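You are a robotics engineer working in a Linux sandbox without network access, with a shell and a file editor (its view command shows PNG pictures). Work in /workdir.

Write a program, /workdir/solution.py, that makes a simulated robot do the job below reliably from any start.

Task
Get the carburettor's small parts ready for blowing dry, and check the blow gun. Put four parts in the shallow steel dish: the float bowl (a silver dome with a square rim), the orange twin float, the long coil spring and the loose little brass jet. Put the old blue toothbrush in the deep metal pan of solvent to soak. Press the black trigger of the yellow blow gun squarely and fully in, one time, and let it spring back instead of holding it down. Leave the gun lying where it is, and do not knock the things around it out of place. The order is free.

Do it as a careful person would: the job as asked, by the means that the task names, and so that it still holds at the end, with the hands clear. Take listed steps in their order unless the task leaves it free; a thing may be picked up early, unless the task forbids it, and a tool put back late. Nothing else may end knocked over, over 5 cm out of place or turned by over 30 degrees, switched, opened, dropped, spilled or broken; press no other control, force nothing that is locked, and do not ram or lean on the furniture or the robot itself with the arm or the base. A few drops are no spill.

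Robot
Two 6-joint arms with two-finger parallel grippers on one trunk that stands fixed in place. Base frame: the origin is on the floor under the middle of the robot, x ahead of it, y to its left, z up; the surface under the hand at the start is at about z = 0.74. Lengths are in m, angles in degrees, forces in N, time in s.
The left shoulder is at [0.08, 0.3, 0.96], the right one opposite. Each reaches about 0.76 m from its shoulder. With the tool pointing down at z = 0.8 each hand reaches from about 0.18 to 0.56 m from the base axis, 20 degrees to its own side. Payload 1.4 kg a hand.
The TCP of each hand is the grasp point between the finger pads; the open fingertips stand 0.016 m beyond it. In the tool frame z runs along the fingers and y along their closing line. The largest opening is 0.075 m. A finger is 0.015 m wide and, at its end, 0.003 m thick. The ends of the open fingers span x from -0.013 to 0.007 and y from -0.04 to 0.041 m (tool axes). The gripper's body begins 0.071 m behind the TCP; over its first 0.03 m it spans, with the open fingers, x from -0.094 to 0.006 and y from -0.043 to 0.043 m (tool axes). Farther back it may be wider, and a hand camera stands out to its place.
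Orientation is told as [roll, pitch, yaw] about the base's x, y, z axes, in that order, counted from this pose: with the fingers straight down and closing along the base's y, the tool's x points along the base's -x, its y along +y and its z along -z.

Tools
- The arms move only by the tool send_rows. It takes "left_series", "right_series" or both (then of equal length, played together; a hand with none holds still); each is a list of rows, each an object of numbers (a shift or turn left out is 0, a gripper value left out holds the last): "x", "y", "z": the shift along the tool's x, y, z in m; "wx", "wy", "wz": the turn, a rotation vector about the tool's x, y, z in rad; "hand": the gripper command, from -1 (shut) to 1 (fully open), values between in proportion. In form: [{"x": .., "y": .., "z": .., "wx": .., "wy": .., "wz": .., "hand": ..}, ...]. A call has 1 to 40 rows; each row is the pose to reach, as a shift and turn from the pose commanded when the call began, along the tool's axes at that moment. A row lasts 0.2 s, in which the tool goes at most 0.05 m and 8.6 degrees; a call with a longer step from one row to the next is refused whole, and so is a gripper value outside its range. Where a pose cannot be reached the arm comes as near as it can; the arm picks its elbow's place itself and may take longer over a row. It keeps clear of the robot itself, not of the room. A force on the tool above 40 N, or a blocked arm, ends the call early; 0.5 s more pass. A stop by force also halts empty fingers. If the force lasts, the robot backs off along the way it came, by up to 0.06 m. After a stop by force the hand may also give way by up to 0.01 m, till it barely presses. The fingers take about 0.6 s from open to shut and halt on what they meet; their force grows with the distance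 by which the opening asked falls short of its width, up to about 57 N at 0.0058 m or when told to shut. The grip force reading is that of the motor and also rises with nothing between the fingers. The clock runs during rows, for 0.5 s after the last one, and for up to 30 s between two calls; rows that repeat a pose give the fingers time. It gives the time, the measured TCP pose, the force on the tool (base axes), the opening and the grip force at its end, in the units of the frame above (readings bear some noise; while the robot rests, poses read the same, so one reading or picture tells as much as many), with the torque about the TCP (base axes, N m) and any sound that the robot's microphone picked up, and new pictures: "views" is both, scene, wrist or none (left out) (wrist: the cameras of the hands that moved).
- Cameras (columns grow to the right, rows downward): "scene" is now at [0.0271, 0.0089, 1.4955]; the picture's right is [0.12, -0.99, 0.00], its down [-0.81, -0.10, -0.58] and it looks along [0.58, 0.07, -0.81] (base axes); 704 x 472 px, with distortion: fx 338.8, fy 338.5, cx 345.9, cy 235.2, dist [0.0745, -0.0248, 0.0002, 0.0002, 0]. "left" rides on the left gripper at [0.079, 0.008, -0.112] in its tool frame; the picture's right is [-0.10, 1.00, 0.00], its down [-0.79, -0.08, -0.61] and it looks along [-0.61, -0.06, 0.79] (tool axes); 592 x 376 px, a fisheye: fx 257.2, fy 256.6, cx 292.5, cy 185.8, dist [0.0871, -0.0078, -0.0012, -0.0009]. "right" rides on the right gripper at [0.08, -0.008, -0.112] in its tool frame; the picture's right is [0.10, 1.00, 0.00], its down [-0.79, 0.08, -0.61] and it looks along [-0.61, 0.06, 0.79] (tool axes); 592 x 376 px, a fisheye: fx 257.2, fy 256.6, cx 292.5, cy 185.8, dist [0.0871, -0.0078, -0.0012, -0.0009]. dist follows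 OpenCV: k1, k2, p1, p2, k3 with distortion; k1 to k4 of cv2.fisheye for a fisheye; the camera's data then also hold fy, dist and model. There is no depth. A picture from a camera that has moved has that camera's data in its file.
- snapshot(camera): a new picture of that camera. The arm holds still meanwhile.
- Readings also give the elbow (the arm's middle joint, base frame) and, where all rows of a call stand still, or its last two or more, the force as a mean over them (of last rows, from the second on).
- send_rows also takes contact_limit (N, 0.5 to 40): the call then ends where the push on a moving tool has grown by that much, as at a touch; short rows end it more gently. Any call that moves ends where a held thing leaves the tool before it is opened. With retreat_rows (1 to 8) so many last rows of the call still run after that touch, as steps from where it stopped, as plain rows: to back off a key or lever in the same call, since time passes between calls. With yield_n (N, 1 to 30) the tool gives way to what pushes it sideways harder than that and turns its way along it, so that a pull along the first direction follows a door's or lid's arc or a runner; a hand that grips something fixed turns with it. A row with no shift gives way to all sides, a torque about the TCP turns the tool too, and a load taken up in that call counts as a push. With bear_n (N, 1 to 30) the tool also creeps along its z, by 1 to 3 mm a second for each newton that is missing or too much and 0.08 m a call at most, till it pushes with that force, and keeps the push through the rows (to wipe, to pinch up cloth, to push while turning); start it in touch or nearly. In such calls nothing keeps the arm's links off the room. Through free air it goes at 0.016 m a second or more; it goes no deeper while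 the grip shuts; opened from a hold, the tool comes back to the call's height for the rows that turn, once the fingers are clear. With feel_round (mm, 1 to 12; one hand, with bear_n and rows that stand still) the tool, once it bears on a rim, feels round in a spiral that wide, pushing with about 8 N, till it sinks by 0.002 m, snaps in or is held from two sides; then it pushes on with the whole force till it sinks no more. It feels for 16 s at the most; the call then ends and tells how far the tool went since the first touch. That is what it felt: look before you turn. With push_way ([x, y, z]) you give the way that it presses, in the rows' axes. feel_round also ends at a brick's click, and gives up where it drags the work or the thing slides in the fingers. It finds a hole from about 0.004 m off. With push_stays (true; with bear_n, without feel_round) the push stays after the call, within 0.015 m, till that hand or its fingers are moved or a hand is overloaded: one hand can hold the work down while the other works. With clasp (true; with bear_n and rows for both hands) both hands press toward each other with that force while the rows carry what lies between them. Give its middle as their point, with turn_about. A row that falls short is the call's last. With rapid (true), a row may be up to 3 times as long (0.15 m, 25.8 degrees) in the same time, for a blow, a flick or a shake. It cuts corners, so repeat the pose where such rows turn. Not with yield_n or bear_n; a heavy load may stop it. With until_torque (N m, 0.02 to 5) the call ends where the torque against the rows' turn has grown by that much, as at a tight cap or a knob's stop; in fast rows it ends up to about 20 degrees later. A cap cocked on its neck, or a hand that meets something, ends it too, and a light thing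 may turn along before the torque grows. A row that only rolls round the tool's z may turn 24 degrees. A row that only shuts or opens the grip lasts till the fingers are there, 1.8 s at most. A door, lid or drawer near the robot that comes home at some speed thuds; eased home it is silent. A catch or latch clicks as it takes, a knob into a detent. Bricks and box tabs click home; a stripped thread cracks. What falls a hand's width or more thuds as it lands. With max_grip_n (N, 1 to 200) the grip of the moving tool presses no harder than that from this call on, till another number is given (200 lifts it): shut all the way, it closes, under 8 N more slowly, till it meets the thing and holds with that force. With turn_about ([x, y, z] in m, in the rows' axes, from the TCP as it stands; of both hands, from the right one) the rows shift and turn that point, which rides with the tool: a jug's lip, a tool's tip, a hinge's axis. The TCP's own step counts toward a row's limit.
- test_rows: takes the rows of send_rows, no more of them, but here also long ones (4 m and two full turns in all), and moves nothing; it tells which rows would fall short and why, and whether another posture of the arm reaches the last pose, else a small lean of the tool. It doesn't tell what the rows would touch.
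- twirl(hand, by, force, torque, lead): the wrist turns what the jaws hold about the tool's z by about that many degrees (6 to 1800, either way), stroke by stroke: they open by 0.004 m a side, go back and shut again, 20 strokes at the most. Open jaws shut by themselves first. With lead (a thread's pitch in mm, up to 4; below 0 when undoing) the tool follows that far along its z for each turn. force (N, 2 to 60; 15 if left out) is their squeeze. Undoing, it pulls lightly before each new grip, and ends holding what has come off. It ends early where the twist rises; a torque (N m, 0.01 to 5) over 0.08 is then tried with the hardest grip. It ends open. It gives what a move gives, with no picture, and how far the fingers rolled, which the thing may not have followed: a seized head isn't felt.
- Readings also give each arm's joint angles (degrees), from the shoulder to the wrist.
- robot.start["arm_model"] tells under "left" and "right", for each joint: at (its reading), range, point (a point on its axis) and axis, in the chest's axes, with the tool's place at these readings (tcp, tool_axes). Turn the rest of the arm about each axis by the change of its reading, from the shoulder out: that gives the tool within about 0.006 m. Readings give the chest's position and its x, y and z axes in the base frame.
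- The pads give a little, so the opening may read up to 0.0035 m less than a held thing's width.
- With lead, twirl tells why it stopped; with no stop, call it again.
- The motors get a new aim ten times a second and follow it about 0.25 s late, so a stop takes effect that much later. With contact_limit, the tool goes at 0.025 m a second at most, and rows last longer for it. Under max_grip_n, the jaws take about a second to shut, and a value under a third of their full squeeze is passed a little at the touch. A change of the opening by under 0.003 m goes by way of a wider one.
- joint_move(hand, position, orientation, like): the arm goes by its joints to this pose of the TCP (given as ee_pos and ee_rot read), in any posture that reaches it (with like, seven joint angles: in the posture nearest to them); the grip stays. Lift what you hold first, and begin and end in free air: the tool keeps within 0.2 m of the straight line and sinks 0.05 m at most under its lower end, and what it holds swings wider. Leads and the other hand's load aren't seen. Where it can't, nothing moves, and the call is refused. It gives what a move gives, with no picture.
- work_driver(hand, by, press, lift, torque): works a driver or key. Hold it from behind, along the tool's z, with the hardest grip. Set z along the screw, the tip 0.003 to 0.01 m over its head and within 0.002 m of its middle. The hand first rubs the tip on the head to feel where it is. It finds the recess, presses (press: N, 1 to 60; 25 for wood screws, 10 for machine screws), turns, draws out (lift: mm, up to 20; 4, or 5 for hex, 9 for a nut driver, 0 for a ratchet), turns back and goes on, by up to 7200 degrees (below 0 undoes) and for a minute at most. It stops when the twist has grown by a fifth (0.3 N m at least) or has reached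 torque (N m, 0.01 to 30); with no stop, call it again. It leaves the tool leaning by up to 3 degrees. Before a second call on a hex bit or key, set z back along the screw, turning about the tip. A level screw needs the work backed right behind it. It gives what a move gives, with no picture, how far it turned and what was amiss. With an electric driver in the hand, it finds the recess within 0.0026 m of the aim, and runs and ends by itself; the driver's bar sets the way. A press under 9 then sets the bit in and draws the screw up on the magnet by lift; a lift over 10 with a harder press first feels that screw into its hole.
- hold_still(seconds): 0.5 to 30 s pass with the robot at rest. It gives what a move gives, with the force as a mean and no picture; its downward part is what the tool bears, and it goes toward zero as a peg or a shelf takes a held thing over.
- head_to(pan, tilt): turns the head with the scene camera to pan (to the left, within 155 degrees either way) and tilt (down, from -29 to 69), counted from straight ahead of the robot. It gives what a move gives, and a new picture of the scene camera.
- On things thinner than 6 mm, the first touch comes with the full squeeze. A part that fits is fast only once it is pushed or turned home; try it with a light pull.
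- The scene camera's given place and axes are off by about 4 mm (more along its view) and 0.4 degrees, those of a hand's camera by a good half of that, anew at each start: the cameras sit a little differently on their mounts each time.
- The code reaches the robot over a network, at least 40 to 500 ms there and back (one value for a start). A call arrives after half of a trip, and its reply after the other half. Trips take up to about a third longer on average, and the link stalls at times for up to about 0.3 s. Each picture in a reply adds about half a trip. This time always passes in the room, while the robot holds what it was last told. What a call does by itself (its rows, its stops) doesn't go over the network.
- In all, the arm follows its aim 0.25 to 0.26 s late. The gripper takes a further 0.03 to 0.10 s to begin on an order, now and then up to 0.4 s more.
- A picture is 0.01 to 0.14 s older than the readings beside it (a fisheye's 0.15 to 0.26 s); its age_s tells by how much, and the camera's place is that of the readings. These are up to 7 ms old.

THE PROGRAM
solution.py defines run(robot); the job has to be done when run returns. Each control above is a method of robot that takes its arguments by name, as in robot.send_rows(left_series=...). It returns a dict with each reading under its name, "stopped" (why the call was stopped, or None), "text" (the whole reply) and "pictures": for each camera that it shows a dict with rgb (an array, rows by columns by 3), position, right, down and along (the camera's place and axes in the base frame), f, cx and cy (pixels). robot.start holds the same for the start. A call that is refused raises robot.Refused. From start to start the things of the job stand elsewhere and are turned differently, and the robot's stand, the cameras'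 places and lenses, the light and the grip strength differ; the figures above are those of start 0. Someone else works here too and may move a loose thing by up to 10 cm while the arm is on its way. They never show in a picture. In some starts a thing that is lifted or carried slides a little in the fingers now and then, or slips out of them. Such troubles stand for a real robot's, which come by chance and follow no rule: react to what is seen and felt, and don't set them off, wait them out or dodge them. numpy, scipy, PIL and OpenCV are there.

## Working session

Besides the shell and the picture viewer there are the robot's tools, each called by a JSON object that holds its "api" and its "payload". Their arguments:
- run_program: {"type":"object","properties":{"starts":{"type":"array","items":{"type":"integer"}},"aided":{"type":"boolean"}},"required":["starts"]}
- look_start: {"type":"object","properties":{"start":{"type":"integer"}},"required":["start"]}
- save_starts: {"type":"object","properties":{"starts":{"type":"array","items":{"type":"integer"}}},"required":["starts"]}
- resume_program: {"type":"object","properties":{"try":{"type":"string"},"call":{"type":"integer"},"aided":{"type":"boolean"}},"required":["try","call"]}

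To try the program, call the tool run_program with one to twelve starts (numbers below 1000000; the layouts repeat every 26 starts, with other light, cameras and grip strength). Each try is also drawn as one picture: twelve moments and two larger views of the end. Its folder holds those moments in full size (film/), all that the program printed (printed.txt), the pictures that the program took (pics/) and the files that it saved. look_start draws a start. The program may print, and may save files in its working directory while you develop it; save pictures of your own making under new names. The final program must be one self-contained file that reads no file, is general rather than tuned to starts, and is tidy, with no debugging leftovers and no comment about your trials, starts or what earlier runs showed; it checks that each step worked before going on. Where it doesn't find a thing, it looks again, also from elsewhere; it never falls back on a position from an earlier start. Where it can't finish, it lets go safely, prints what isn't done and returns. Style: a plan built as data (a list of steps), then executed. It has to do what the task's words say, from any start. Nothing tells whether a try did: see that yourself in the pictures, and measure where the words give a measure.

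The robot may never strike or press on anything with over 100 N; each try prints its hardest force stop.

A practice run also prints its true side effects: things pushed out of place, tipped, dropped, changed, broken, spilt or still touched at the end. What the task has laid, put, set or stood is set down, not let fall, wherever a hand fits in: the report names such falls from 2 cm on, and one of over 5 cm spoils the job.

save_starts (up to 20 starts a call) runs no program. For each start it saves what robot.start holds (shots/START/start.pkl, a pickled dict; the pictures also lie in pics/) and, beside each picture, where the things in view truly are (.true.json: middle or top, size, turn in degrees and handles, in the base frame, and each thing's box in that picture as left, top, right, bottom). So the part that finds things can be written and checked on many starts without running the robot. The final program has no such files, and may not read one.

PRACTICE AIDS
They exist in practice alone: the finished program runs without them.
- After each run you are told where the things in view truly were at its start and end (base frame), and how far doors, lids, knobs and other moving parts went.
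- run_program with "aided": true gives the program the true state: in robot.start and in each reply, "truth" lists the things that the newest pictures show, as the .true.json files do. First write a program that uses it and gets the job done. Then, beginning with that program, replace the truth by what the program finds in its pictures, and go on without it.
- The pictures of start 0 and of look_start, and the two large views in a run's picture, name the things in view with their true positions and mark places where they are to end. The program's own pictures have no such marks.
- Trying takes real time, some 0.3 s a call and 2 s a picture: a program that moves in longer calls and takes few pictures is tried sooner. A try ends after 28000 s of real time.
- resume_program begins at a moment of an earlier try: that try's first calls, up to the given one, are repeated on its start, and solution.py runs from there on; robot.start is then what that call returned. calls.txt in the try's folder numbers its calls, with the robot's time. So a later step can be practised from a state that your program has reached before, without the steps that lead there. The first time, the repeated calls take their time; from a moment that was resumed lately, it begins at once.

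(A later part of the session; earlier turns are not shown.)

```bash
cd /workdir && cat src/c_plan.py src/d_arm.py
```

```text
from b_view import *

# ---------------------------------------------------------------- the arm's geometry

UPPER, FORE, KINK, WRIST = 0.264, 0.2522, np.radians(13.76), 0.074
HAND = np.array([0.044, 0.0, 0.1663])
LOWEST = np.radians([-100, -60, 30, -86, 8, -115])
HIGHEST = np.radians([100, 110, 170, 86, 172, 115])


def shoulder(side):
    return np.array([0.06, 0.3 * SIGN[side], 0.96])


def forward(side, joints):
    """The tool's poses at these joint angles."""
    s = SIGN[side]
    a, b, c, d, e, f = np.moveaxis(joints, -1, 0)
    links = ((UPPER, b), (FORE, b + c - KINK), (WRIST, b + c + d))
    r = 0.02 + sum(length * np.sin(angle) for length, angle in links)
    z = sum(length * np.cos(angle) for length, angle in links)
    axes = (about(2, -s * a) @ about(1, b + c + d - np.pi) @ about(0, s * (e - np.pi / 2))
            @ about(2, s * f) @ DOWN)
    return pose(shoulder(side) + np.stack([r * np.cos(a), -s * r * np.sin(a), z], -1) + axes @ HAND, axes)


def inverse(side, poses):
    """The joint angles of these poses; out of reach, the elbow comes out straight."""
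    s, axes = SIGN[side], poses[..., :3, :3]
    x, y, z = np.moveaxis(poses[..., :3, 3] - axes @ HAND - shoulder(side), -1, 0)
    heading = np.arctan2(y, x)
    m = about(2, -heading) @ axes @ DOWN
    pitch = np.arctan2(m[..., 0, 2], m[..., 2, 2])
    r, z = np.hypot(x, y) - 0.02 + WRIST * np.sin(pitch), z + WRIST * np.cos(pitch)
    bend = np.arccos(np.clip((r * r + z * z - UPPER ** 2 - FORE ** 2) / (2 * UPPER * FORE), -1, 1))
    b = np.arctan2(r, z) - np.arctan2(FORE * np.sin(bend), UPPER + FORE * np.cos(bend))
    return np.stack([-s * heading, b, bend + KINK, pitch + np.pi - b - bend - KINK,
                     np.pi / 2 - s * np.arcsin(np.clip(m[..., 1, 2], -1, 1)),
                     s * np.arctan2(m[..., 1, 0], m[..., 1, 1])], -1)


def strain(joints):
    """A cost that grows near the joints' limits and is infinite beyond them."""
    room = np.degrees(np.minimum(joints - LOWEST, HIGHEST - joints))
    near = np.maximum(1 - room / [10, 10, 25, 10, 15, 10], 0)
    return np.where(room.min(-1) < 0, np.inf, 3 * (near ** 2).sum(-1))


@cache
def hand_balls(opening):
    """The fingers, the gripper's body and the camera as balls (x, y, z, radius) in tool axes."""
    balls = []
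    for z in np.linspace(0.016, -0.061, 12):
        heel = -0.006 - 0.95 * (0.016 - z)
        thick = np.interp(-z, [-0.016, 0, 0.03, 0.06], [0.003, 0.007, 0.018, 0.035])
        for side, (x, y) in product((-1, 1), ((0.006, 0), (0.006, thick), (heel, 0), (heel, thick),
                                              (heel / 2, thick))):
            balls.append((x, side * (opening / 2 + y), z, 0))
    half = max(0.056, opening / 2 + 0.038) - 0.016
    balls += [(x, y, -0.076, 0.019) for x in np.linspace(-0.079, -0.009, 4) for y in np.linspace(-half, half, 6)]
    balls += [(-0.044, 0, z, r) for z, r in ((-0.115, 0.036), (-0.15, 0.04), (-0.19, 0.05))]
    balls += [(x, 0, -0.12, 0.012) for x in (0.01, 0.03, 0.05)] + [(0.086, 0, -0.121, 0.022)]
    return np.array(balls)


def clearance(poses, balls, things, bench=True):
    """For each pose, the least gap between the balls and the things, the stand and the bench.

    With bench false, the points that have no radius may touch the bench.
    """
    points = carry(poses, balls[:, :3])
    ahead, above = points[..., 0] - STAND_FRONT, points[..., 2] - STAND_TOP
    gap = np.hypot(np.maximum(ahead, 0), np.maximum(above, 0)) - 0.004
    gap = np.minimum(gap, np.where((balls[:, 3] > 0) | bench, points[..., 2] - BENCH, np.inf))
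    for thing in things:
        gap = np.minimum(gap, thing.distance(points))
    return (gap - balls[:, 3]).min(-1)


def crowding(gap, wanted, least):
    """A cost that grows as a gap shrinks under the wanted one and is infinite under the least."""
    return np.where(gap < least, np.inf, 4 * np.maximum((wanted - gap) / (wanted - least), 0) ** 2)


def cheapest(costs, further, batch=120, batches=40):
    """The index and cost of the best choice; further(indices) adds the costs that take long."""
    best, order = (None, np.inf), np.argsort(costs)
    for k in range(0, min(len(order), batch * batches), batch):
        some = order[k:k + batch]
        some = some[costs[some] < best[1]]
        if not len(some):
            break
        total = costs[some] + further(some)
        if total.min() < best[1]:
            best = (some[total.argmin()], total.min())
    return best


# ---------------------------------------------------------------- choosing grips and places

@dataclass
class Grip:
    """A way to hold a thing: the tool's pose in the thing's axes, and the jaws' widths.

    The hand may come askew by an angle; the jaws then turn the thing straight as they shut.
    """
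    name: str
    tool: np.ndarray
    askew: float
    width: float
    opening: float
    cost: float

    @property
    def taking(self):
        middle = carry(self.tool, PAD)[0]
        return pose(middle, about(2, self.askew)) @ shifted(self.tool, -middle)

    @property
    def balls(self):
        """The held thing as balls in tool axes."""
        return np.pad(carry(np.linalg.inv(self.tool), thing_points(self.name)), ((0, 0), (0, 1)))

    def fits(self, width):
        return max(0.002, 0.25 * self.width) < width < self.width + 0.012


# Ways to hold: place along the thing, turn in degrees, most askew, width, opening, fingertips' height, cost.
HOLDS = {
    "bowl": [(0, a, 0, 0.051, WIDEST, 0.006, 0.5 if a % 90 else 0) for a in range(0, 180, 30)],
    "float": [(0, 0, 24, 0.041, 0.062, 0.002, 0), (0.004, 90, 12, 0.03, 0.058, 0.002, 3)],
    "spring": [(x, 0, 36, 0.0146, opening, 0.0, abs(x) * 60 + (0.036 - opening) * 100)
               for x in (0, -0.012, 0.012, -0.024, 0.024) for opening in (0.036, 0.027)],
    "jet": [(-0.005, 0, 48, 0.007, 0.026, -0.002, 0), (-0.005, 0, 36, 0.007, 0.017, -0.002, 1.5),
            (0, 90, 0, 0.028, 0.042, -0.002, 8)],
    "brush": [(x, 0, 48, 0.014 if x < 0 else 0.007, 0.036, -0.001, cost)
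              for x, cost in ((-0.072, 0.5), (-0.06, 0.1), (-0.048, 0), (-0.03, 0), (-0.012, 0.1),
                              (0.015, 1.5), (0.05, 3))],
    "gun": [(-0.005, 0, 0, 0.053, WIDEST, 0.004, 0), (-0.005, 0, 0, 0.053, 0.066, 0.007, 2)],
}
LEANS = np.radians([-30, -20, -10, 0, 10, 20, 30, 35, 40, 44, 48])
PAD = np.array([[-0.003, 0, 0.01]])
SQUEEZE_LINE = -0.0148
RELEASE = 0.008
HOVER = 0.055


def grips(name):
    """All the grips that are considered for a thing."""
    found = []
    for (x, angle, most, width, opening, height, cost), half_turn, lean in product(HOLDS[name], (0, 180), LEANS):
        axes = facing(np.radians(angle + half_turn), lean)
        place = np.array([x, SQUEEZE_LINE if name == "gun" else 0, 0]) - axes @ PAD[0]
        place[2] = height + 0.016 * np.cos(lean) + 0.006 * abs(np.sin(lean))
        found += [Grip(name, pose(place, axes), askew, width, min(opening + 0.03 * np.tan(abs(askew)), WIDEST),
                       cost + 2 * (lean - 0.25) ** 2 + 3 * abs(askew) + 7 * askew ** 2)
                  for askew in np.radians(np.arange(-most, most + 1, 12))]
    return found


def hand_costs(arm, tools, opening, others):
    """The cost of bringing the hand straight down to each of these poses."""
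    ways = shifted(tools[:, None], np.outer([0, 0.025, HOVER], UP))
    costs = strain(arm.joints_for(ways)).max(-1)
    able = np.isfinite(costs)
    if able.any():
        costs[able] += crowding(clearance(ways[able], hand_balls(opening), others, bench=False).min(-1), 0.018, 0.002)
    return costs


def best_grip(arms, thing, others, way_for):
    """The cost, arm and grip that serve best both to take a thing and for the way_for(arm, grip) after."""
    choices = [(grip.cost + hand_costs(arm, (thing.pose @ grip.taking)[None], grip.opening, others)[0], arm, grip)
               for arm, grip in product(arms, grips(thing.name))]
    best, onward = (np.inf, None, None), {}
    for cost, arm, grip in sorted(choices, key=itemgetter(0)):
        if cost >= best[0] or (len(onward) > 24 and cost + min(onward.values()) > best[0] and best[0] < 9):
            break
        hold = (arm, grip.tool.tobytes())
        if hold not in onward:
            onward[hold] = way_for(arm, grip)[0]
        best = min(best, (cost + onward[hold], arm, grip), key=itemgetter(0))
    return best


def dish_places(name, dish, others):
    """Poses of a part on the dish's floor, with costs; it is to leave room for the next one."""

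    def room(points):
        to_wall = TUBS["dish"][0] - np.linalg.norm(points[..., :2] - dish.xy, axis=-1)
        return np.min([to_wall, *(thing.distance(points) for thing in others if thing.foot)], axis=0)

    spots = grid(dish.xy - 0.055, dish.xy + 0.055, 0.005, DISH_FLOOR).reshape(-1, 3)
    places = pose(spots[room(spots) > 0.004, None], about(2, np.radians(np.arange(0, 360, 15)))).reshape(-1, 4, 4)
    outline = thing_points(name)
    gap = room(carry(places, outline[outline[:, 2] == 0])).min(-1)
    places, gap = places[gap > 0], gap[gap > 0]
    to_part = Thing(name, np.zeros(2), foot=-BENCH).distance(carry(np.linalg.inv(places), spots[::3]))
    left = np.minimum(room(spots[::3]), to_part).max(-1)
    return places, crowding(gap, 0.006, 0) + 200 * (left.max(initial=0) - left)


def way_into_dish(places, cost, others, arm, grip):
    """The best of these places for a held part: cost, and tool poses from there up and out."""
    outline = thing_points(grip.name)
    tools, costs = [], []
    for tip, drop in product(np.radians([0] if grip.name == "bowl" else [0, -15, 15, -30, 30]), (0, 0.008, 0.016)):
        tipped = grip.tool @ pose([0, 0, 0], about(1, tip))
        heights = carry(tipped @ np.linalg.inv(grip.tool), outline)[:, 2]
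        lowest = min(heights.min(), carry(tipped, np.array([[0.006, 0, 0.016], [-0.006, 0, 0.016]]))[:, 2].min() + 0.001)
        tools.append(places @ shifted(tipped, (drop - lowest) * UP))
        costs.append(cost + 400 * (drop + heights.mean() - lowest - outline[:, 2].mean()))
    ways = shifted(np.concatenate(tools)[:, None], np.outer([0, 0.022, 0.045], UP))
    balls = hand_balls(grip.width + RELEASE)
    best, cost = cheapest(
        np.concatenate(costs) + strain(arm.joints_for(ways[:, ::2])).max(-1),
        lambda k: crowding(clearance(ways[k, 0], balls, others, bench=False), 0.009, 0.001))
    return cost, None if best is None else ways[best]


def brush_rests(pan):
    """Poses of the brush with its head on the pan's floor and its handle at the rim, with costs."""
    slope, heading, roll = combinations(np.radians([31, 35, 40, 46, 53]), np.radians(np.arange(0, 360, 10)),
                                        np.radians(np.arange(-120, 121, 12)))
    _, rim, height = TUBS["pan"]
    out = np.minimum(height / np.tan(slope) + 0.008 / np.sin(slope) - rim + 0.004, 0.073)
    head = np.column_stack([out * np.cos(heading), out * np.sin(heading), 0 * out]) + [*pan.xy, BENCH + 0.011]
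    axes = about(2, heading) @ about(1, slope) @ about(0, roll)
    return pose(head - axes @ [0.095, 0, 0.006], axes), (np.degrees(slope) - 31) / 6 + 0.25 * roll ** 2


def way_into_pan(pan, others, arm, grip):
    """The best rest in the pan for the held brush: cost, and tool poses from there up and out."""
    rests, cost = brush_rests(pan)
    back = shoulder(arm.side) * [1, 1, 0] - [*pan.xy, 0]
    rise = np.outer([0, 0.03, 0.06, 0.09, 0.115], UP) + np.outer([0, 0, 0.003, 0.008, 0.015], back / np.linalg.norm(back))
    ways = shifted((rests @ grip.tool)[:, None], rise)
    cost = cost + strain(arm.joints_for(ways[:, ::4])).max(-1)
    # The fingertips are to stay out of the solvent.
    cost += 100 * np.maximum(BENCH + 0.062 - carry(ways[:, 0], np.array([[0, 0, 0.016]]))[:, 0, 2], 0)
    balls = hand_balls(grip.width + RELEASE)

    def tightness(k):
        return (crowding(clearance(ways[k, :2], balls, others).min(-1), 0.016, 0.004)
                + crowding(clearance(ways[k, 1:], grip.balls, [pan]).min(-1), 0.004, -0.001))

    best, cost = cheapest(cost, tightness, 40, 12)
    return cost, None if best is None else ways[best]


def lookout(arm, xy, things, distance=0.25, heading=0.0):
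    """The cost and the tool's pose of the best stand from which this hand's camera sees a spot."""
    yaw, lean, far = combinations(np.radians(np.arange(-90, 91, 15)), LEANS, distance * np.array([0.9, 1, 1.15, 1.4]))
    axes = facing(yaw, lean)
    sight = arm.mount[:3, 3] + np.outer(far, [-0.3, 0, 0.954])
    poses = pose([*xy, BENCH] - np.einsum("nij,nj->ni", axes, sight), axes)
    cost = strain(arm.joints_for(poses)) + (yaw - heading) ** 2 + 2 * (lean + 0.2) ** 2 + 4 * np.abs(far / distance - 1)
    best, cost = cheapest(cost, lambda k: crowding(clearance(poses[k], hand_balls(WIDEST), things), 0.06, 0.025))
    return cost, None if best is None else poses[best]


def regrip_places(arms, thing, others, way_for, is_bare):
    """Poses on bare bench near a thing, and what it would cost to take it from each and on its way."""
    steps = np.arange(-0.24, 0.25, 0.04)
    x, y, yaw = combinations(steps, steps, np.radians(np.arange(0, 360, 15)))
    places = pose(np.column_stack([x, y, 0 * x]) + thing.pose[:3, 3], about(2, yaw))
    points = carry(places, thing_points(thing.name))
    free = is_bare(points).all(-1) & (np.min([other.distance(points).min(-1) for other in others], axis=0) > 0.03)
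    places, costs = places[free], np.full(free.sum(), np.inf)
    for arm in arms:
        options = [(grip.cost + way_for(arm, grip)[0], grip)
                   for grip in grips(thing.name) if not grip.askew and grip.cost < 1.2]
        for cost, grip in sorted(options, key=itemgetter(0))[:12]:
            if np.isfinite(cost):
                costs = np.minimum(costs, cost + hand_costs(arm, places @ grip.tool, grip.opening, others))
    return places, costs + 6 * np.hypot(x, y)[free]


def way_onto_bench(places, onward, others, arm, grip):
    """The best of these places for a held thing: cost, and tool poses from there up."""
    best, cost = cheapest(onward, lambda k: hand_costs(arm, places[k] @ grip.tool, grip.width + RELEASE, others))
    return cost, None if best is None else shifted(places[best] @ grip.tool, np.outer([0, 0.022, 0.045], UP))
from b_view import *
from c_plan import *

# ---------------------------------------------------------------- moving an arm

# How far friction keeps each joint behind its command while its angle rises or falls.
LAG_RISING = np.radians([0.3, 0.65, 0.25, 0.3, 0.3, 0.25])
LAG_FALLING = np.radians([0.25, 0.75, 0.55, 0.4, 0.3, 0.35])
RAISES = np.radians([0, 2, 4, 7, 11, 16, 24, 34])


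class Arm:
    """One arm. Poses are in the bench map; twist and shift lead there from the arm's readings."""

    def __init__(self, robot, side):
        self.robot, self.side, self.reply = robot, side, robot.start
        self.command, self.lead, self.amiss = self.reading, np.zeros(6), np.zeros(6)
        self.twist, self.shift = np.eye(3), np.zeros(3)
        self.open_views = [View(robot.start["pictures"][side])]
        self.mount = self.given_mount = np.linalg.inv(self.reading) @ self.open_views[0].pose
        self.grip = None

    @property
    def reading(self):
        axes = Rotation.from_euler("xyz", self.reply[f"{self.side}_ee_rot"], degrees=True).as_matrix()
        return pose(self.reply[f"{self.side}_ee_pos"], axes @ DOWN)

    @property
    def width(self):
        return self.reply[f"{self.side}_gripper_width"]

    @property
    def joints(self):
        return inverse(self.side, self.reading)

    @property
    def tool(self):
        return self.poses_at(self.joints)

    def poses_at(self, joints):
        read = forward(self.side, joints)
        return pose(read[..., :3, 3] + self.shift, self.twist @ read[..., :3, :3])

    def joints_for(self, poses):
        return inverse(self.side, pose(poses[..., :3, 3] - self.shift, self.twist.T @ poses[..., :3, :3]))

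    def send(self, rows, **options):
        self.reply = self.robot.send_rows(**{f"{self.side}_series": rows}, **options)
        stopped = self.reply["stopped"]
        if stopped or "out of reach" in self.reply["text"]:
            self.command, self.lead, self.amiss = self.reading, np.zeros(6), np.zeros(6)
        if self.grip and not self.grip.fits(self.width):
            name, self.grip = self.grip.name, None
            raise Trouble(f"the {name} is not in the fingers")
        if stopped:
            raise Trouble(f"the {self.side} arm was stopped: {stopped}")

    def path(self, stations, pace):
        """Joint angles for each row, from here through the stations, with a pause at each."""
        rows = [self.joints]
        for station in stations:
            poses = forward(self.side, np.linspace(rows[-1], station, 11))
            shifts = np.linalg.norm(np.diff(poses[:, :3, 3], axis=0), axis=1)
            turns = np.linalg.norm(turn_of((np.linalg.inv(poses[:-1]) @ poses[1:])[:, :3, :3]), axis=1)
            count = int(10 * max(shifts.max() / 0.04, turns.max() / 0.12) / pace) + 2
            rows += [*np.linspace(rows[-1], station, count)[1:], station]
        return np.array(rows)

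    def follow(self, stations, pace, to_touch=False):
        """Move through joint angles; the command leads by the joints' lag and by what was last amiss."""
        path = self.path(stations, pace)
        commands = []
        for before, joints in zip(path, [*path[1:], path[-1]]):
            self.lead = np.clip(self.lead + np.clip(8 * (joints - before), -0.012, 0.012), -LAG_FALLING, LAG_RISING)
            commands.append(forward(self.side, joints + self.lead + self.amiss))
        for k in range(0, len(commands), 40):
            steps = np.linalg.inv(self.command) @ commands[k:k + 40]
            self.command = commands[k:k + 40][-1]
            self.send([dict(zip(("x", "y", "z", "wx", "wy", "wz"), row.tolist()))
                       for row in np.hstack([steps[:, :3, 3], turn_of(steps[:, :3, :3])])])
        if not to_touch:
            self.amiss += np.clip(inverse(self.side, self.command) - self.joints - self.lead - self.amiss, -0.015, 0.015)

    def move(self, *poses, to_touch=False):
        """Go slowly through poses near by."""
        self.follow(self.joints_for(np.array(poses)), 0.3, to_touch)

    def settle(self, goal, tolerance=0.0015):
        for _ in range(3):
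            self.move(goal)
            if np.linalg.norm((self.tool - goal)[:3, 3]) < tolerance:
                break

    def travel(self, goal, things):
        """Swing to the goal, with the shoulder raised as far as the things on the way ask."""
        first, last = self.joints, self.joints_for(goal)
        balls = np.vstack([hand_balls(self.width), *([self.grip.balls] if self.grip else [])])
        margin, pace = (0.016, 0.55) if self.grip else (0.03, 0.9)
        best = (-np.inf, None)
        for raises in sorted(product(RAISES, RAISES), key=sum):
            stations = [*([first, last] - np.outer(raises, np.eye(6)[1])), last]
            poses = self.poses_at(self.path(stations, 0.3))
            gap, places = clearance(poses, balls, things), poses[:, :3, 3]
            at_ends = gap[[0, -1]] + 0.2 * np.linalg.norm(places[:, None] - places[[0, -1]], axis=2) - 0.003
            spare = (gap - np.minimum(at_ends.min(1), margin)).min()
            best = max(best, (spare, stations), key=lambda choice: choice[0])
            if spare > 0:
                break
        self.follow(best[1], pace)

    def open(self, width):
        """Let go, or make ready to grip."""
        self.grip = None
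        if abs(self.width - width) > 0.001:
            self.send([jaws(width)] * 2, max_grip_n=200)

    def close(self, grip):
        self.grip = grip
        self.send([jaws(0)] * 3, max_grip_n=GRIP_FORCE)

    def look(self, bench):
        """Take a picture with the hand's camera, and learn from it where the hand is."""
        view = View(self.robot.snapshot(camera=self.side)["pictures"][self.side])
        if self.width > WIDEST - 0.0003 and len(self.open_views) < 4:
            self.open_views.append(view)
            self.mount = fit_mount(self.open_views, self.given_mount)
        balls = hand_balls(self.width)
        fingers = [balls[(balls[:, 3] == 0) & (balls[:, 1] * side >= 0), :3] for side in (-1, 1)]
        body = np.column_stack(combinations([0.006, -0.03], [-0.045, 0.045], [-0.06, -0.11]))
        for part in (*fingers, body):
            view.hide(view.pixels(part, self.mount))
        view.pose = self.tool @ self.mount
        if bench.match(view, self.tool[:3, 3]):
            tool = view.pose @ np.linalg.inv(self.mount)
            self.twist, self.shift = tool[:3, :3] @ self.reading[:3, :3].T, (tool - self.reading)[:3, 3]
        return view


GRIP_FORCE = 20


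def jaws(width):
    return {"hand": float(np.clip(2 * width / WIDEST - 1, -1, 1))}
```

```bash
cd /workdir && cat src/e_find.py src/f_job.py
```

```text
from c_plan import *

# ---------------------------------------------------------------- finding things

@dataclass
class Looks:
    """How a thing is told from the bench."""
    colour: object  # from brightness, yellowness and redness beyond the bench's: 1 on the thing, 0 off it
    coloured: slice  # the blocks that have this colour
    outline: float  # the outline's share of the score
    level: float  # the height at which the thing is looked for
    symmetry: int  # degrees after which it looks the same again
    least: float  # the lowest score that counts


LOOKS = {
    "pan": Looks(lambda b, y, r: -10 * r, np.s_[:], 0.9, 0.101, 0, 0.3),
    "dish": Looks(lambda b, y, r: -4 * (y + r), np.s_[:], 0.75, 0.041, 0, 0.3),
    "bottle": Looks(lambda b, y, r: -2.5 * (y + r + 0.6), np.s_[:], 0.1, 0.193, 0, 0.45),
    "gun": Looks(lambda b, y, r: 3.3 * (y - 0.2), np.s_[:2], 0.3, 0.012, 360, 0.4),
    "brush": Looks(lambda b, y, r: -7 * (y - 0.5 * r + 0.08), np.s_[:1], 0.5, 0.005, 360, 0.3),
    "bowl": Looks(lambda b, y, r: 0.25 * b - 2 * y - 5 * r, np.s_[:], 0.6, 0.003, 90, 0.3),
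    "float": Looks(lambda b, y, r: 3 * (y + 0.2 * b + 0.5 * r - 0.2), np.s_[:], 0.3, 0.009, 360, 0.4),
    "spring": Looks(None, np.s_[:], 0, 0.008, 180, 0.2),
    "jet": Looks(lambda b, y, r: 6 * (y - 0.5 * r + 0.1 * b), np.s_[:], 0.3, 0.003, 360, 0.3),
}
WORK_LOW, WORK_HIGH = np.array([0.17, -0.5]), np.array([0.96, 0.46])


def shapes(name):
    """A thing's convex pieces as points in its own axes; a vessel is its rim, the bottle its cap."""
    if name in TUBS:
        radius = 0.018 if name == "bottle" else TUBS[name][1]
        return [about(2, np.linspace(0, 2 * np.pi, 60)) @ [radius, 0, LOOKS[name].level]]
    pieces = []
    for block in BLOCKS[name]:
        bevel = min(block.top - block.bottom, 2 * block.width, 2 * block.length) / 4
        pieces.append(np.vstack([block_points(block, (block.bottom + bevel, block.top - bevel)),
                                 block_points(block, (block.bottom, block.top), bevel)]))
    return pieces


def directions(dx, dy):
    """The lie of an edge as two channels that do not tell its bright side from its dark one."""
    return np.dstack([dx * dx - dy * dy, 2 * dx * dy]) / (dx * dx + dy * dy + 1e-12)[..., None]


class Search:
    """The search for one kind of thing in one view, on that view drawn as from above."""

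    def __init__(self, view, name, foot):
        self.view, self.name, self.foot, self.looks = view, name, foot, LOOKS[name]
        self.level, self.pieces = foot + self.looks.level, shapes(name)
        red, green, blue = np.moveaxis(np.log(blur(view.rgb, 0.6) + 8), 2, 0)
        tones = np.dstack([(red + green + blue) / 3, green - blue, red - green])
        self.slopes = np.dstack(np.gradient(tones[..., 0] + (name in ("gun", "float", "jet")) * tones[..., 1])[::-1])
        bench = grid(WORK_LOW, WORK_HIGH, 0.01)
        usual = sample(np.dstack([tones, np.linalg.norm(self.slopes, axis=2)]), view.pixels(bench))[view.shows(bench)]
        usual = np.median(usual, axis=0) if len(usual) else np.ones(4, np.float32)
        self.tones, self.faint = tones - usual[:3], 2.5 * usual[3]

    def stencils(self, xy, yaw, step, half):
        """The thing's coloured part, a band round it and its outline, as they would show at this place."""
        whole, coloured = np.zeros((2, 2 * half + 1, 2 * half + 1), np.uint8)
        hulls = [(self.view.onto(carry(Thing(self.name, xy, yaw, self.foot).pose, piece), self.level) - xy) / step + half
                 for piece in self.pieces]
        for canvas, some in ((whole, hulls), (coloured, hulls[self.looks.coloured])):
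            for hull in some:
                cv2.fillConvexPoly(canvas, cv2.convexHull(np.int32(16 * hull[:, ::-1])), 1, shift=4)
        band = (cv2.distanceTransform(1 - coloured, cv2.DIST_L2, 3) < 0.0065 / step) & (coloured == 0)
        dx, dy = np.gradient(blur(whole.astype(np.float32), max((0.002 if self.name == "pan" else 0.0007) / step, 0.7)))
        line = np.hypot(dx, dy)
        return np.float32(coloured), np.float32(band), line, directions(dx, dy) * line[..., None]

    def scores(self, low, high, step, yaws):
        """Places between low and high, and how well the thing fits each with each of these turns."""
        middle = (low + high) / 2
        if (high - low).max() > 0.1:
            middle = self.view.eye[:2]
        reach = max(np.abs(self.view.onto(carry(Thing(self.name, middle, yaw, self.foot).pose, np.vstack(self.pieces)),
                                          self.level) - middle).max() for yaw in yaws)
        half = int(min(reach + 0.008, 0.12) / step)
        points = grid(low - half * step, high + half * step, step, self.level)
        pixels, seen = self.view.pixels(points), np.float32(self.view.shows(points))
        slopes = sample(self.slopes, pixels)
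        steepness = seen * (slopes ** 2).sum(2)
        lies = np.float32(directions(*((np.gradient(pixels, axis=k) * slopes).sum(2) for k in (0, 1))))
        edges = lies * (steepness / (steepness + self.faint ** 2))[..., None]
        if self.name == "spring":
            steepness, lies = (blur(image, 0.0012 / step) for image in (steepness, lies * steepness[..., None]))
        else:
            sign = self.looks.colour(*np.moveaxis(sample(self.tones, pixels), 2, 0))
            if self.name == "jet":
                # Only what is thin counts.
                disc = cv2.getStructuringElement(cv2.MORPH_ELLIPSE, (2 * round(0.0055 / step) + 1,) * 2)
                sign = cv2.morphologyEx(np.minimum(sign, 2.4), cv2.MORPH_TOPHAT, disc)
            sign = np.clip(sign, 0, 1) * seen

        def mean(image, stencil, weight):
            in_sight = np.maximum(cv2.matchTemplate(seen, weight, cv2.TM_CCORR), 0.5 * weight.sum() + 1e-6)
            return cv2.matchTemplate(image, stencil, cv2.TM_CCORR) / in_sight

        scores = []
        for yaw in yaws:
            if self.name == "spring":
                # A spring shows by its coils: edges that cross its length.
                coils = (steepness + lies @ np.float32([np.cos(2 * yaw), np.sin(2 * yaw)])) / 2
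                sign = coils / (0.75 * coils + 0.25 * steepness + 3 * self.faint ** 2)
            inside, band, line, lie = self.stencils(middle, yaw, step, half)
            scores.append((1 - self.looks.outline) * (mean(sign, inside, inside) - mean(sign, band, band))
                          + self.looks.outline * mean(edges, lie, line))
        return points[half:-half, half:-half, :2], np.array(scores)

    def turns(self):
        return np.radians(np.arange(0, max(self.looks.symmetry, 1), 10 if self.name in ("brush", "spring") else 15))

    def refined(self, xy):
        """The best fit of the thing within a centimetre or two of this place."""
        yaws = self.turns()
        for reach, step, spread in ((0.018, 0.0015, 0.2), (0.005, 0.001, 0.05), (0.003, 0.0006, 0)):
            places, scores = self.scores(xy - reach, xy + reach, step, yaws)
            k, i, j = np.unravel_index(scores.argmax(), scores.shape)
            xy, yaw = places[i, j], yaws[k]
            yaws = yaw + np.linspace(-spread, spread, 7 if self.looks.symmetry else 1)
        return Thing(self.name, xy, yaw, self.foot, scores.max())

    def candidates(self, low, high, count):
        places, scores = self.scores(low, high, 0.002, self.turns())
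        scores = scores.max(0)
        peaks = scores == cv2.dilate(scores, np.ones((21, 21)))
        return [self.refined(xy) for xy in places[peaks][np.argsort(-scores[peaks])[:count]]]
from d_arm import *
from e_find import *

# ---------------------------------------------------------------- the job

PARKED = np.radians([-36, -6, 105, 78, 90, 0])
SEARCH_SPOTS = [(0.33, -0.14), (0.33, 0.1), (0.55, -0.22), (0.55, 0.2), (0.33, -0.34), (0.33, 0.3),
                (0.5, 0.0), (0.7, -0.2), (0.7, 0.2)]


class Job:
    """What the robot knows of the bench, and the skills of which the plan is made."""

    def __init__(self, robot):
        self.robot = robot
        self.arms = [Arm(robot, side) for side in SIGN]
        self.bench = None
        self.things = {}
        self.last_known = {}

    def others(self, *names):
        return [thing for name, thing in self.things.items() if name not in names]

    def park(self, but=None):
        for arm in self.arms:
            if arm is not but and np.abs(arm.joints - PARKED).max() > 0.1:
                arm.travel(arm.poses_at(PARKED), self.others())

    # ------------------------------------------------------------ looking

    def survey(self):
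        """Map the bench with the head camera, the arms out of its way."""
        self.park()
        self.robot.head_to(pan=0, tilt=60)
        view = View(self.robot.snapshot(camera="scene")["pictures"]["scene"])
        self.bench = BenchMap(view)
        self.note(view)

    def note(self, view):
        for name in (*TUBS, *BLOCKS):
            if name not in self.things:
                found = find(view, name)
                if found:
                    self.things[name] = found

    def look_at(self, xy, **how):
        choices = [(*lookout(arm, xy, self.others(), **how), arm) for arm in self.arms]
        _, goal, arm = min(choices, key=lambda choice: choice[0])
        if goal is None:
            return None
        self.park(but=arm)
        arm.travel(goal, self.others())
        arm.open(WIDEST)
        return arm.look(self.bench)

    def locate(self, *names):
        for name in names:
            for xy in [*self.last_known.get(name, []), *SEARCH_SPOTS]:
                if name in self.things:
                    break
                view = self.look_at(xy)
                if view:
                    self.note(view)
            if name not in self.things:
                raise Trouble(f"the {name} is not to be seen")

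    def recheck(self, arm, name):
        """Look at a thing from where the hand is, and tell whether it lies about as was thought."""
        old = self.things.pop(name)
        self.last_known[name] = [old.xy]
        new = find(arm.look(self.bench), name, old)
        if not new:
            raise Trouble(f"the {name} is not where it was")
        self.things[name] = new
        return np.linalg.norm(new.xy - old.xy) < 0.012 and abs(new.yaw - old.yaw) < 0.2

    # ------------------------------------------------------------ handling

    def best_grip(self, name, destination):
        return best_grip(self.arms, self.things[name], self.others(name), destination(name))

    def approach(self, name, destination):
        """Bring open fingers down round a thing, with a look at each stage."""
        for _ in range(5):
            _, arm, grip = self.best_grip(name, destination)
            if not grip:
                raise Trouble(f"no hand can take the {name} as it lies")
            self.park(but=arm)
            arm.travel(shifted(self.things[name].pose @ grip.taking, HOVER * UP), self.others())
            arm.open(WIDEST)
            if not self.recheck(arm, name):
                continue
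            arm.open(grip.opening)
            arm.move(shifted(self.things[name].pose @ grip.taking, 0.025 * UP))
            if not self.recheck(arm, name):
                arm.move(shifted(arm.tool, 0.03 * UP))
                continue
            goal = self.things[name].pose @ grip.taking
            arm.settle(shifted(goal, 0.018 * UP))
            arm.move(shifted(goal, 0.006 * UP))
            arm.move(goal, to_touch=True)
            return arm, grip
        raise Trouble(f"the {name} does not stay in one place")

    def transfer(self, name, destination, vessel=None):
        """Pick a thing up and set it down at the foot of the way that way_for(arm, grip) gives."""
        arm, grip = self.approach(name, destination)
        self.things.pop(name)
        try:
            arm.close(grip)
            arm.move(shifted(arm.tool, 0.04 * UP))
            arm.look(self.bench)
            way = self.bring_over(arm, destination, vessel)
            arm.move(*way[-2:0:-1])
            arm.look(self.bench)
            arm.move(shifted(way[0], 0.011 * UP))
            arm.move(way[0], to_touch=True)
        finally:
            self.last_known[name] = [arm.tool[:2, 3]]
        arm.open(grip.width + RELEASE)
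        place = way[0] @ np.linalg.inv(grip.tool)
        self.things[name] = Thing(name, place[:2, 3], np.arctan2(place[1, 0], place[0, 0]), DISH_FLOOR * (vessel == "dish"))
        arm.move(*way[1:])
        arm.look(self.bench)
        return arm

    def bring_over(self, arm, destination, vessel):
        """Carry the load to the top of its way down, and give that way as the hand sees it there."""
        for _ in range(4):
            way = destination(arm.grip.name)(arm, arm.grip)[1]
            if way is None:
                break
            arm.travel(way[-1], self.others())
            if not vessel:
                return way
            before = self.things[vessel].xy
            if self.recheck(arm, vessel):
                return shifted(way, [*(self.things[vessel].xy - before), 0])
        raise Trouble(f"there is no way to set the {arm.grip.name} down")

    def into_dish(self, name):
        others = self.others(name)
        return partial(way_into_dish, *dish_places(name, self.things["dish"], others), others)

    def into_pan(self, name):
        return partial(way_into_pan, self.things["pan"], self.others(name))

    def put(self, name, vessel):
        destination, bearable = {"dish": (self.into_dish, 18), "pan": (self.into_pan, 6)}[vessel]
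        self.locate(vessel, name)
        direct = self.best_grip(name, destination)[0]
        if direct > bearable:
            others = self.others(name)
            onto_bench = partial(way_onto_bench, *regrip_places(
                self.arms, self.things[name], others, destination(name), self.bench.is_bare), others)
            if self.best_grip(name, lambda _: onto_bench)[0] < direct - 1:
                self.transfer(name, lambda _: onto_bench)
        self.transfer(name, destination, vessel)
        self.look_at(self.things[vessel].xy)

    def press_trigger(self, name):
        self.locate(name)
        arm, grip = self.approach(name, lambda _: lambda arm, grip: (0, None))
        arm.send([jaws(0.06), jaws(0.036), jaws(0.036), jaws(WIDEST)], max_grip_n=30)
        clicked = "click" in arm.reply["text"]
        arm.move(shifted(arm.tool, HOVER * UP))
        arm.look(self.bench)
        if not clicked:
            raise Trouble("the trigger did not click")

    def recover(self):
        for arm in self.arms:
            if arm.tool[2, 3] < BENCH + 0.07:
                arm.move(shifted(arm.tool, 0.04 * UP))
            arm.open(WIDEST)


@dataclass
class Step:
    text: str
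    skill: object
    things: tuple = ()


PLAN = [
    Step("look the bench over", Job.survey),
    Step("press the blow gun's trigger once", Job.press_trigger, ("gun",)),
    Step("put the toothbrush in the solvent", Job.put, ("brush", "pan")),
    Step("put the float bowl in the dish", Job.put, ("bowl", "dish")),
    Step("put the twin float in the dish", Job.put, ("float", "dish")),
    Step("put the spring in the dish", Job.put, ("spring", "dish")),
    Step("put the jet in the dish", Job.put, ("jet", "dish")),
    Step("take the hands clear", Job.park),
]
ATTEMPTS = 3


def carry_out(job, step):
    for _ in range(ATTEMPTS):
        try:
            step.skill(job, *step.things)
            return True
        except (Trouble, job.robot.Refused) as trouble:
            print(f"While trying to {step.text}: {trouble}.")
            job.recover()
    return False


def run(robot):
    job = Job(robot)
    undone = [step.text for step in PLAN if not carry_out(job, step)]
    print(f"Not done: {'; '.join(undone)}." if undone else "All done.")
```

```bash
cd /workdir && cat dev/mk.sh dev/hook.py dev/aided.py dev/tr.sh dev/data.py dev/c3.py dev/mont.py dev/f1.py
```

```text
#!/bin/bash
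# usage: mk.sh [hook.py [aided.py]]
cd /workdir; (cat src/[a-f]_*.py | grep -v '^from [a-f]_[a-z]* import \*' | python3 -c "
import sys,re
s=sys.stdin.read()
print(re.sub(r'\n+(# -{20,} )',r'\n\n\n\1',s).rstrip())"; for f in "$@"; do cat dev/$f; done) > solution.py; python3 -m py_compile solution.py


# ================= development hook
import pickle, time, traceback
from scipy.optimize import least_squares
_NAMES={'float bowl':'bowl','twin float':'float','slide spring':'spring','main jet':'jet','old toothbrush':'brush','steel parts dish':'dish','wash pan':'pan','blow gun':'gun','solvent bottle':'bottle'}
_LOG=[]; _VIEWS=[]; _TRUTH={}; _F=open('trace.txt','w')
def _say(*a): print(*a,file=_F,flush=True)
class _Proxy:
    def __init__(s,r): s.r=r; s.start=r.start; s.Refused=r.Refused; s.n=0
    def __getattr__(s,name):
        def f(**kw):
            r=getattr(s.r,name)(**kw); s.n+=1
            if r.get('truth'):
                for t in r['truth']:
                    o=_TRUTH.get(t['name'])
                    if o and t['name']!='fallen leaf' and np.linalg.norm(np.subtract(o['centre'],t['centre']))>0.006: _say('TRUE',t['name'],o['centre'],o.get('yaw'),'->',t['centre'],t.get('yaw'),t.get('tilt'))
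                    _TRUTH[t['name']]=t
            _LOG.append((name,kw,{k:v for k,v in r.items() if k!='pictures'}))
            if name=='send_rows':
                h='left' if 'left_series' in kw else 'right'
                extra=[l for l in r['text'].split('\n') if not l.startswith(('right_','left_','chest','clock','head '))]
                _say(f"  {s.n} t{r['clock']} {h[0]} n{len(kw[h+'_series'])} {r[h+'_ee_pos']} F{r[h+'_ft_force']} w{r[h+'_gripper_width']} {r[h+'_gripper_force']}",r['stopped'] or '',*extra)
            return r
        return f
def _wrap(cls,name,after=None,before=None):
    old=getattr(cls,name)
    def f(self,*a,**k):
        if before: before(self,*a,**k)
        r=old(self,*a,**k)
        if after: after(self,r,*a,**k)
        return r
    setattr(cls,name,f)
def _desc(g):
    x=-g.tool[:3,0]; y=g.tool[:3,1]
    return f"x{g.tool[0,3]*1000:.0f} a{np.degrees(np.arctan2(-y[0],y[1])):.0f}{np.degrees(g.askew):+.0f} l{np.degrees(np.arcsin(x[2])):.0f}"
def _vinit(v,r,pic):
    v.truth=dict(_TRUTH); v.call=len(_LOG); v.where=[f.name for f in traceback.extract_stack() if f.name not in ('f','_vinit')][-4:]; v.tag=_TAG[0]; _VIEWS.append(v)
_TAG=['']
_wrap(View,'__init__',_vinit)
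def _looked(a,v,b):
    v.side=a.side; v.tool=a.tool; v.mount=a.mount; v.width=a.width; v.held=a.grip and (a.grip.name,a.grip.tool)
    _say(f"  look {len(_VIEWS)-1} {v.matched} {np.round(a.shift*1000,1)} {np.round(np.degrees(turn_of(a.twist)),1)}")
_wrap(Arm,'look',_looked)
_wrap(Arm,'follow',lambda a,r,st,*x,**k:_say(f"      err {np.round((a.tool-a.poses_at(st[-1]))[:3,3]*1000,1)}"))
_wrap(Job,'best_grip',lambda j,r,n,*a:_say('GRIP',n,round(r[0],1),r[1] and r[1].side,r[2] and _desc(r[2])))
_old_carry=carry_out
def carry_out(job,step):
    _TAG[0]=step.things[0] if step.things else step.text
    t0=time.process_time(); _say('STEP',step.text); r=_old_carry(job,step); _say('END',r,f'cpu {time.process_time()-t0:.0f}'); return r
def _thing(t):
    n=_NAMES[t['name']]; xy=np.array(t['centre'][:2]); yaw=np.radians(t['yaw'])
    if n=='float': yaw+=np.pi; xy=xy-0.0037*np.array([np.cos(yaw),np.sin(yaw)])
    if n=='jet': yaw+=np.pi/2
    if n=='gun':
        yaw+=np.radians(91); xy=xy+about(2,yaw)[:2,:2]@[0.012,0.060]; yaw-=np.radians(16)
    return Thing(n,xy,yaw)
_old_run=run
def run(robot):
    try:
        p=_Proxy(robot); _old_run(p); View(p.snapshot(camera='scene')['pictures']['scene'])
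    finally:
        pickle.dump(_LOG,open('log.pkl','wb'))
        pickle.dump([{**v.__dict__,'rgb':cv2.imencode('.png',v.rgb.astype(np.uint8))[1],'mask':cv2.imencode('.png',v.mask.astype(np.uint8))[1]} for v in _VIEWS],open('views.pkl','wb'))
def find(view,name,near=None):
    if name=='bottle': return Thing(name,find(view,'dish').xy+[.42,.28])
    if not view.fisheye and name in ('spring','jet'): return None
    for t in _TRUTH.values():
        if _NAMES.get(t['name'])==name:
            th=_thing(t)
            if near is None and view.fisheye and np.linalg.norm(th.xy-view.eye[:2])>0.17: return None
            return th
def _calib(m,v,truth=None):
    from scipy.optimize import minimize
    from scipy.ndimage import map_coordinates
    T={_NAMES[t['name']]:_thing(t) for t in (truth or _TRUTH).values() if t['name'] in _NAMES}
    T['bottle']=Thing('bottle',T['dish'].xy+[.42,.28]); R,G,B=np.moveaxis(blur(v.rgb,0.8),2,0); sets=[]
    def top(n,ks,h):
        o=[]
        for k in ks:
            x,y,l,w,a,_=BLOCKS[n][k]; A,Bb=combinations(np.linspace(-l,l,15)*.95,np.linspace(-w,w,7)*.9)
            o.append(np.column_stack([A,Bb,0*A+h])@about(2,a).T+[x,y,0])
        return carry(T[n].pose,np.vstack(o))
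    t=np.linspace(0,6.28,60); ring=lambda n,r,h:np.column_stack([r*np.cos(t),r*np.sin(t),0*t+h])+T[n].pose[:3,3]
    sets=[(top('gun',(0,1),0.015),(G-B)/10),(top('float',(0,1),0.011),(R-B)/10),(ring('bottle',.013,.196),(B-R)/20),(ring('pan',.098,.1),(G-blur(G,2))/3)]
    cam=lambda x:pose(v.eye+x[:3]*0.004,turn(x[3:]*0.007)@v.pose[:3,:3])
    f=lambda x:0.05*(x*x).sum()-sum(map_coordinates(im,v.pixels(P,cam(x)).T[::-1],order=1).mean() for P,im in sets)
    x=min((minimize(f,x0,method='Powell') for x0 in np.random.default_rng(0).normal(size=(4,6))),key=lambda r:r.fun).x
    v.pose=cam(x); return x
_wrap(BenchMap,'__init__',before=_calib)
#!/bin/bash
sed -E 's/ +(left|right) joints allow.*\]//' /workdir/runs/$1/trace.txt | awk '/^ +err/{printf " e%s", substr($0,11); next}{printf "\n%s",$0}' | tr -s ' ' | sed 's/, / /g'
import sys,glob,os
sys.path[:0]=['/workdir/src','/workdir/dev']
from truth import *
from b_view import *
from vload import load_views
from mont import mont
def runs(pat='00[78]'): return sorted(os.path.basename(os.path.dirname(p)) for p in glob.glob(f'/workdir/runs/{pat}*/views.pkl'))
def views(run):
    V=load_views(run,View)
    for v in V: v.T=from_truth(v.truth.values()); v.Z={NAMES[t['name']]:t['centre'][2] for t in v.truth.values() if t['name'] in NAMES}
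    return V
def crop(v,xy,half,h,n=160,gain=1):
    P=grid(np.array(xy)-half,np.array(xy)+half,2*half/(n-1),h)[::-1,::-1]
    return np.ascontiguousarray(np.clip(sample(v.rgb,v.pixels(P))*gain,0,255).astype(np.uint8)[...,::-1])
from data import *
from e_find import *
def over(v,t,T=None,n=168,m=1.5):
    P=v.pixels(carry(t.pose,np.vstack(shapes(t.name)))); c=(P.min(0)+P.max(0))/2; r=np.ptp(P,axis=0).max()*m/2; k=n/2/r
    im=cv2.warpAffine(v.rgb,np.array([[k,0,n/2-k*c[0]],[0,k,n/2-k*c[1]]]),(n,n),flags=cv2.INTER_CUBIC).clip(0,255).astype(np.uint8)[...,::-1].copy()
    for th,col in ((T,(0,0,255)),(t,(0,255,0))):
        if th and (th is T or t.score):
            for p in shapes(t.name): cv2.polylines(im,[cv2.convexHull(np.int32((v.pixels(carry(th.pose,p))-c)*k+n/2))],True,col)
    cv2.putText(im,f'{v.run[9:]}/{v.k} {t.score:.2f}',(2,12),0,.4,(255,255,255)); return im
if __name__=='__main__':
    rows=[[] for _ in range(6)]
    for run in runs():
        V=views(run)
        if not any(v.tag=='spring' for v in V): continue
        g=lambda tag,w,k=0:([v for v in V if v.tag==tag and w in v.where] or [V[2]])[k]
        for row,(v,n) in zip(rows,[(g('float','approach',-2),'float'),(g('float','approach',-1),'float'),(g('spring','bring_over'),'dish'),(V[2],'pan')]):
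            t=Search(v,n,0).refined(v.T[n].xy); row.append(over(v,t,v.T[n],m=1.2)); print(n,np.round((t.xy-v.T[n].xy)*1000),end=' ')
        print()
        for row,v in zip(rows[4:],[g('spring','locate',-1),g('spring','approach',-2)]):
            t=Search(v,'spring',0).refined(v.T['spring'].xy); im=over(v,v.T['spring']); cv2.putText(im,f'{t.score:.2f}',(2,26),0,.4,(0,255,255)); row.append(im)
    mont(sum(rows,[]),len(rows[0]))
import sys,cv2,numpy as np,glob
def mont(ims,n,out='/workdir/tmp/m.png'):
    h=max(i.shape[0] for i in ims);w=max(i.shape[1] for i in ims)
    ims=[cv2.copyMakeBorder(i,0,h-i.shape[0],0,w-i.shape[1],0) for i in ims]
    while len(ims)%n: ims.append(np.zeros_like(ims[0]))
    cv2.imwrite(out,np.vstack([np.hstack(ims[i:i+n]) for i in range(0,len(ims),n)]))
if __name__=='__main__':
    d=sys.argv[1]; n=int(sys.argv[2]); sc=float(sys.argv[3]); ims=[]
    for k in sys.argv[4:]:
        for f in sorted(glob.glob(f'{d}/pics/{k}*.png')):
            i=cv2.resize(cv2.imread(f),None,fx=sc,fy=sc,interpolation=cv2.INTER_CUBIC if sc>1 else cv2.INTER_AREA); cv2.putText(i,f.split('/')[-1][:-4],(2,14),0,0.5,(0,255,255)); ims.append(i)
    mont(ims,n)
from data import *
from e_find import *
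import time,pickle
from multiprocessing import Pool
cv2.setNumThreads(1)
def err(t,T):
    p=np.radians(LOOKS[t.name].symmetry) or 1e-9
    return np.linalg.norm(t.xy-T.xy)*1000,abs(np.degrees((t.yaw-T.yaw+p/2)%p-p/2))
def one(run):
    out=[]
    for v in views(run):
        for n in sys.argv[1].split(','):
            if n=='bottle': v.T[n]=Thing(n,v.T['dish'].xy+[.42,.28]) if 'dish' in v.T else None
            if v.k==2: kind='head'
            elif 'approach' in v.where and v.tag==n: kind='close'
            elif 'locate' in v.where and n!='bottle': kind='survey'
            elif 'bring_over' in v.where and n==('pan' if v.tag=='brush' else 'dish'): kind='close'
            else: continue
            if len(sys.argv)>2 and kind not in sys.argv[2]: continue
            T=v.T[n]
            vis=v.shows(carry(T.pose,np.vstack(shapes(n)))[None]).mean()>(.45 if kind=='close' else .8) and not(n in BLOCKS and min(np.linalg.norm(T.xy-v.T[k].xy) for k in ('dish','pan'))<.07)
            t0=time.time(); S=Search(v,n,0)
            C=S.candidates(*((T.xy-.13,T.xy+.13) if kind=='close' else (WORK_LOW,WORK_HIGH)),5)
            C=[c for c in C if err(c,T)[0]<20 or all(o.distance(c.pose[:3,3])>.006 and (k in BLOCKS or np.linalg.norm(o.xy-c.xy)>TUBS[k][1]) for k,o in v.T.items() if k!=n and o)] or [Thing(n,np.zeros(2))]
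            good=[c for c in C if err(c,T)[0]<20]; bad=[c for c in C if err(c,T)[0]>(45 if n not in('brush','gun') else 110)]
            g=max(good,key=lambda c:c.score) if good else None; b=max(bad,key=lambda c:c.score) if bad else Thing(n,np.zeros(2))
            top=max(C,key=lambda c:c.score)
            out.append((n,kind,run,v.k,vis,g.score if g else 0,*(err(g,T) if g else (99,0)),b.score,np.round(b.xy-v.T['dish'].xy,2),top is g,time.time()-t0))
    return out
if __name__=='__main__':
    R=sum(Pool(2).map(one,runs(os.environ.get('R','00[78]'))),[])
    for key in sorted({r[:2] for r in R}):
        A=[r for r in R if r[:2]==key]; Vs=[r for r in A if r[4]]
        pc=lambda k,A,q:np.round(np.percentile([r[k] for r in A],q),2 if k in(5,8) else 1) if A else ''
        print(*key,len(Vs),'score',pc(5,Vs,[0,10,50]),'mm',pc(6,Vs,[50,100]),'deg',pc(7,Vs,[50,100]),'false',pc(8,A,[50,90,100]),max(A,key=lambda r:r[8])[9],'t',pc(11,A,50),'MISS',[(r[2][4:],r[3]) for r in Vs if not r[10]][:6])
```

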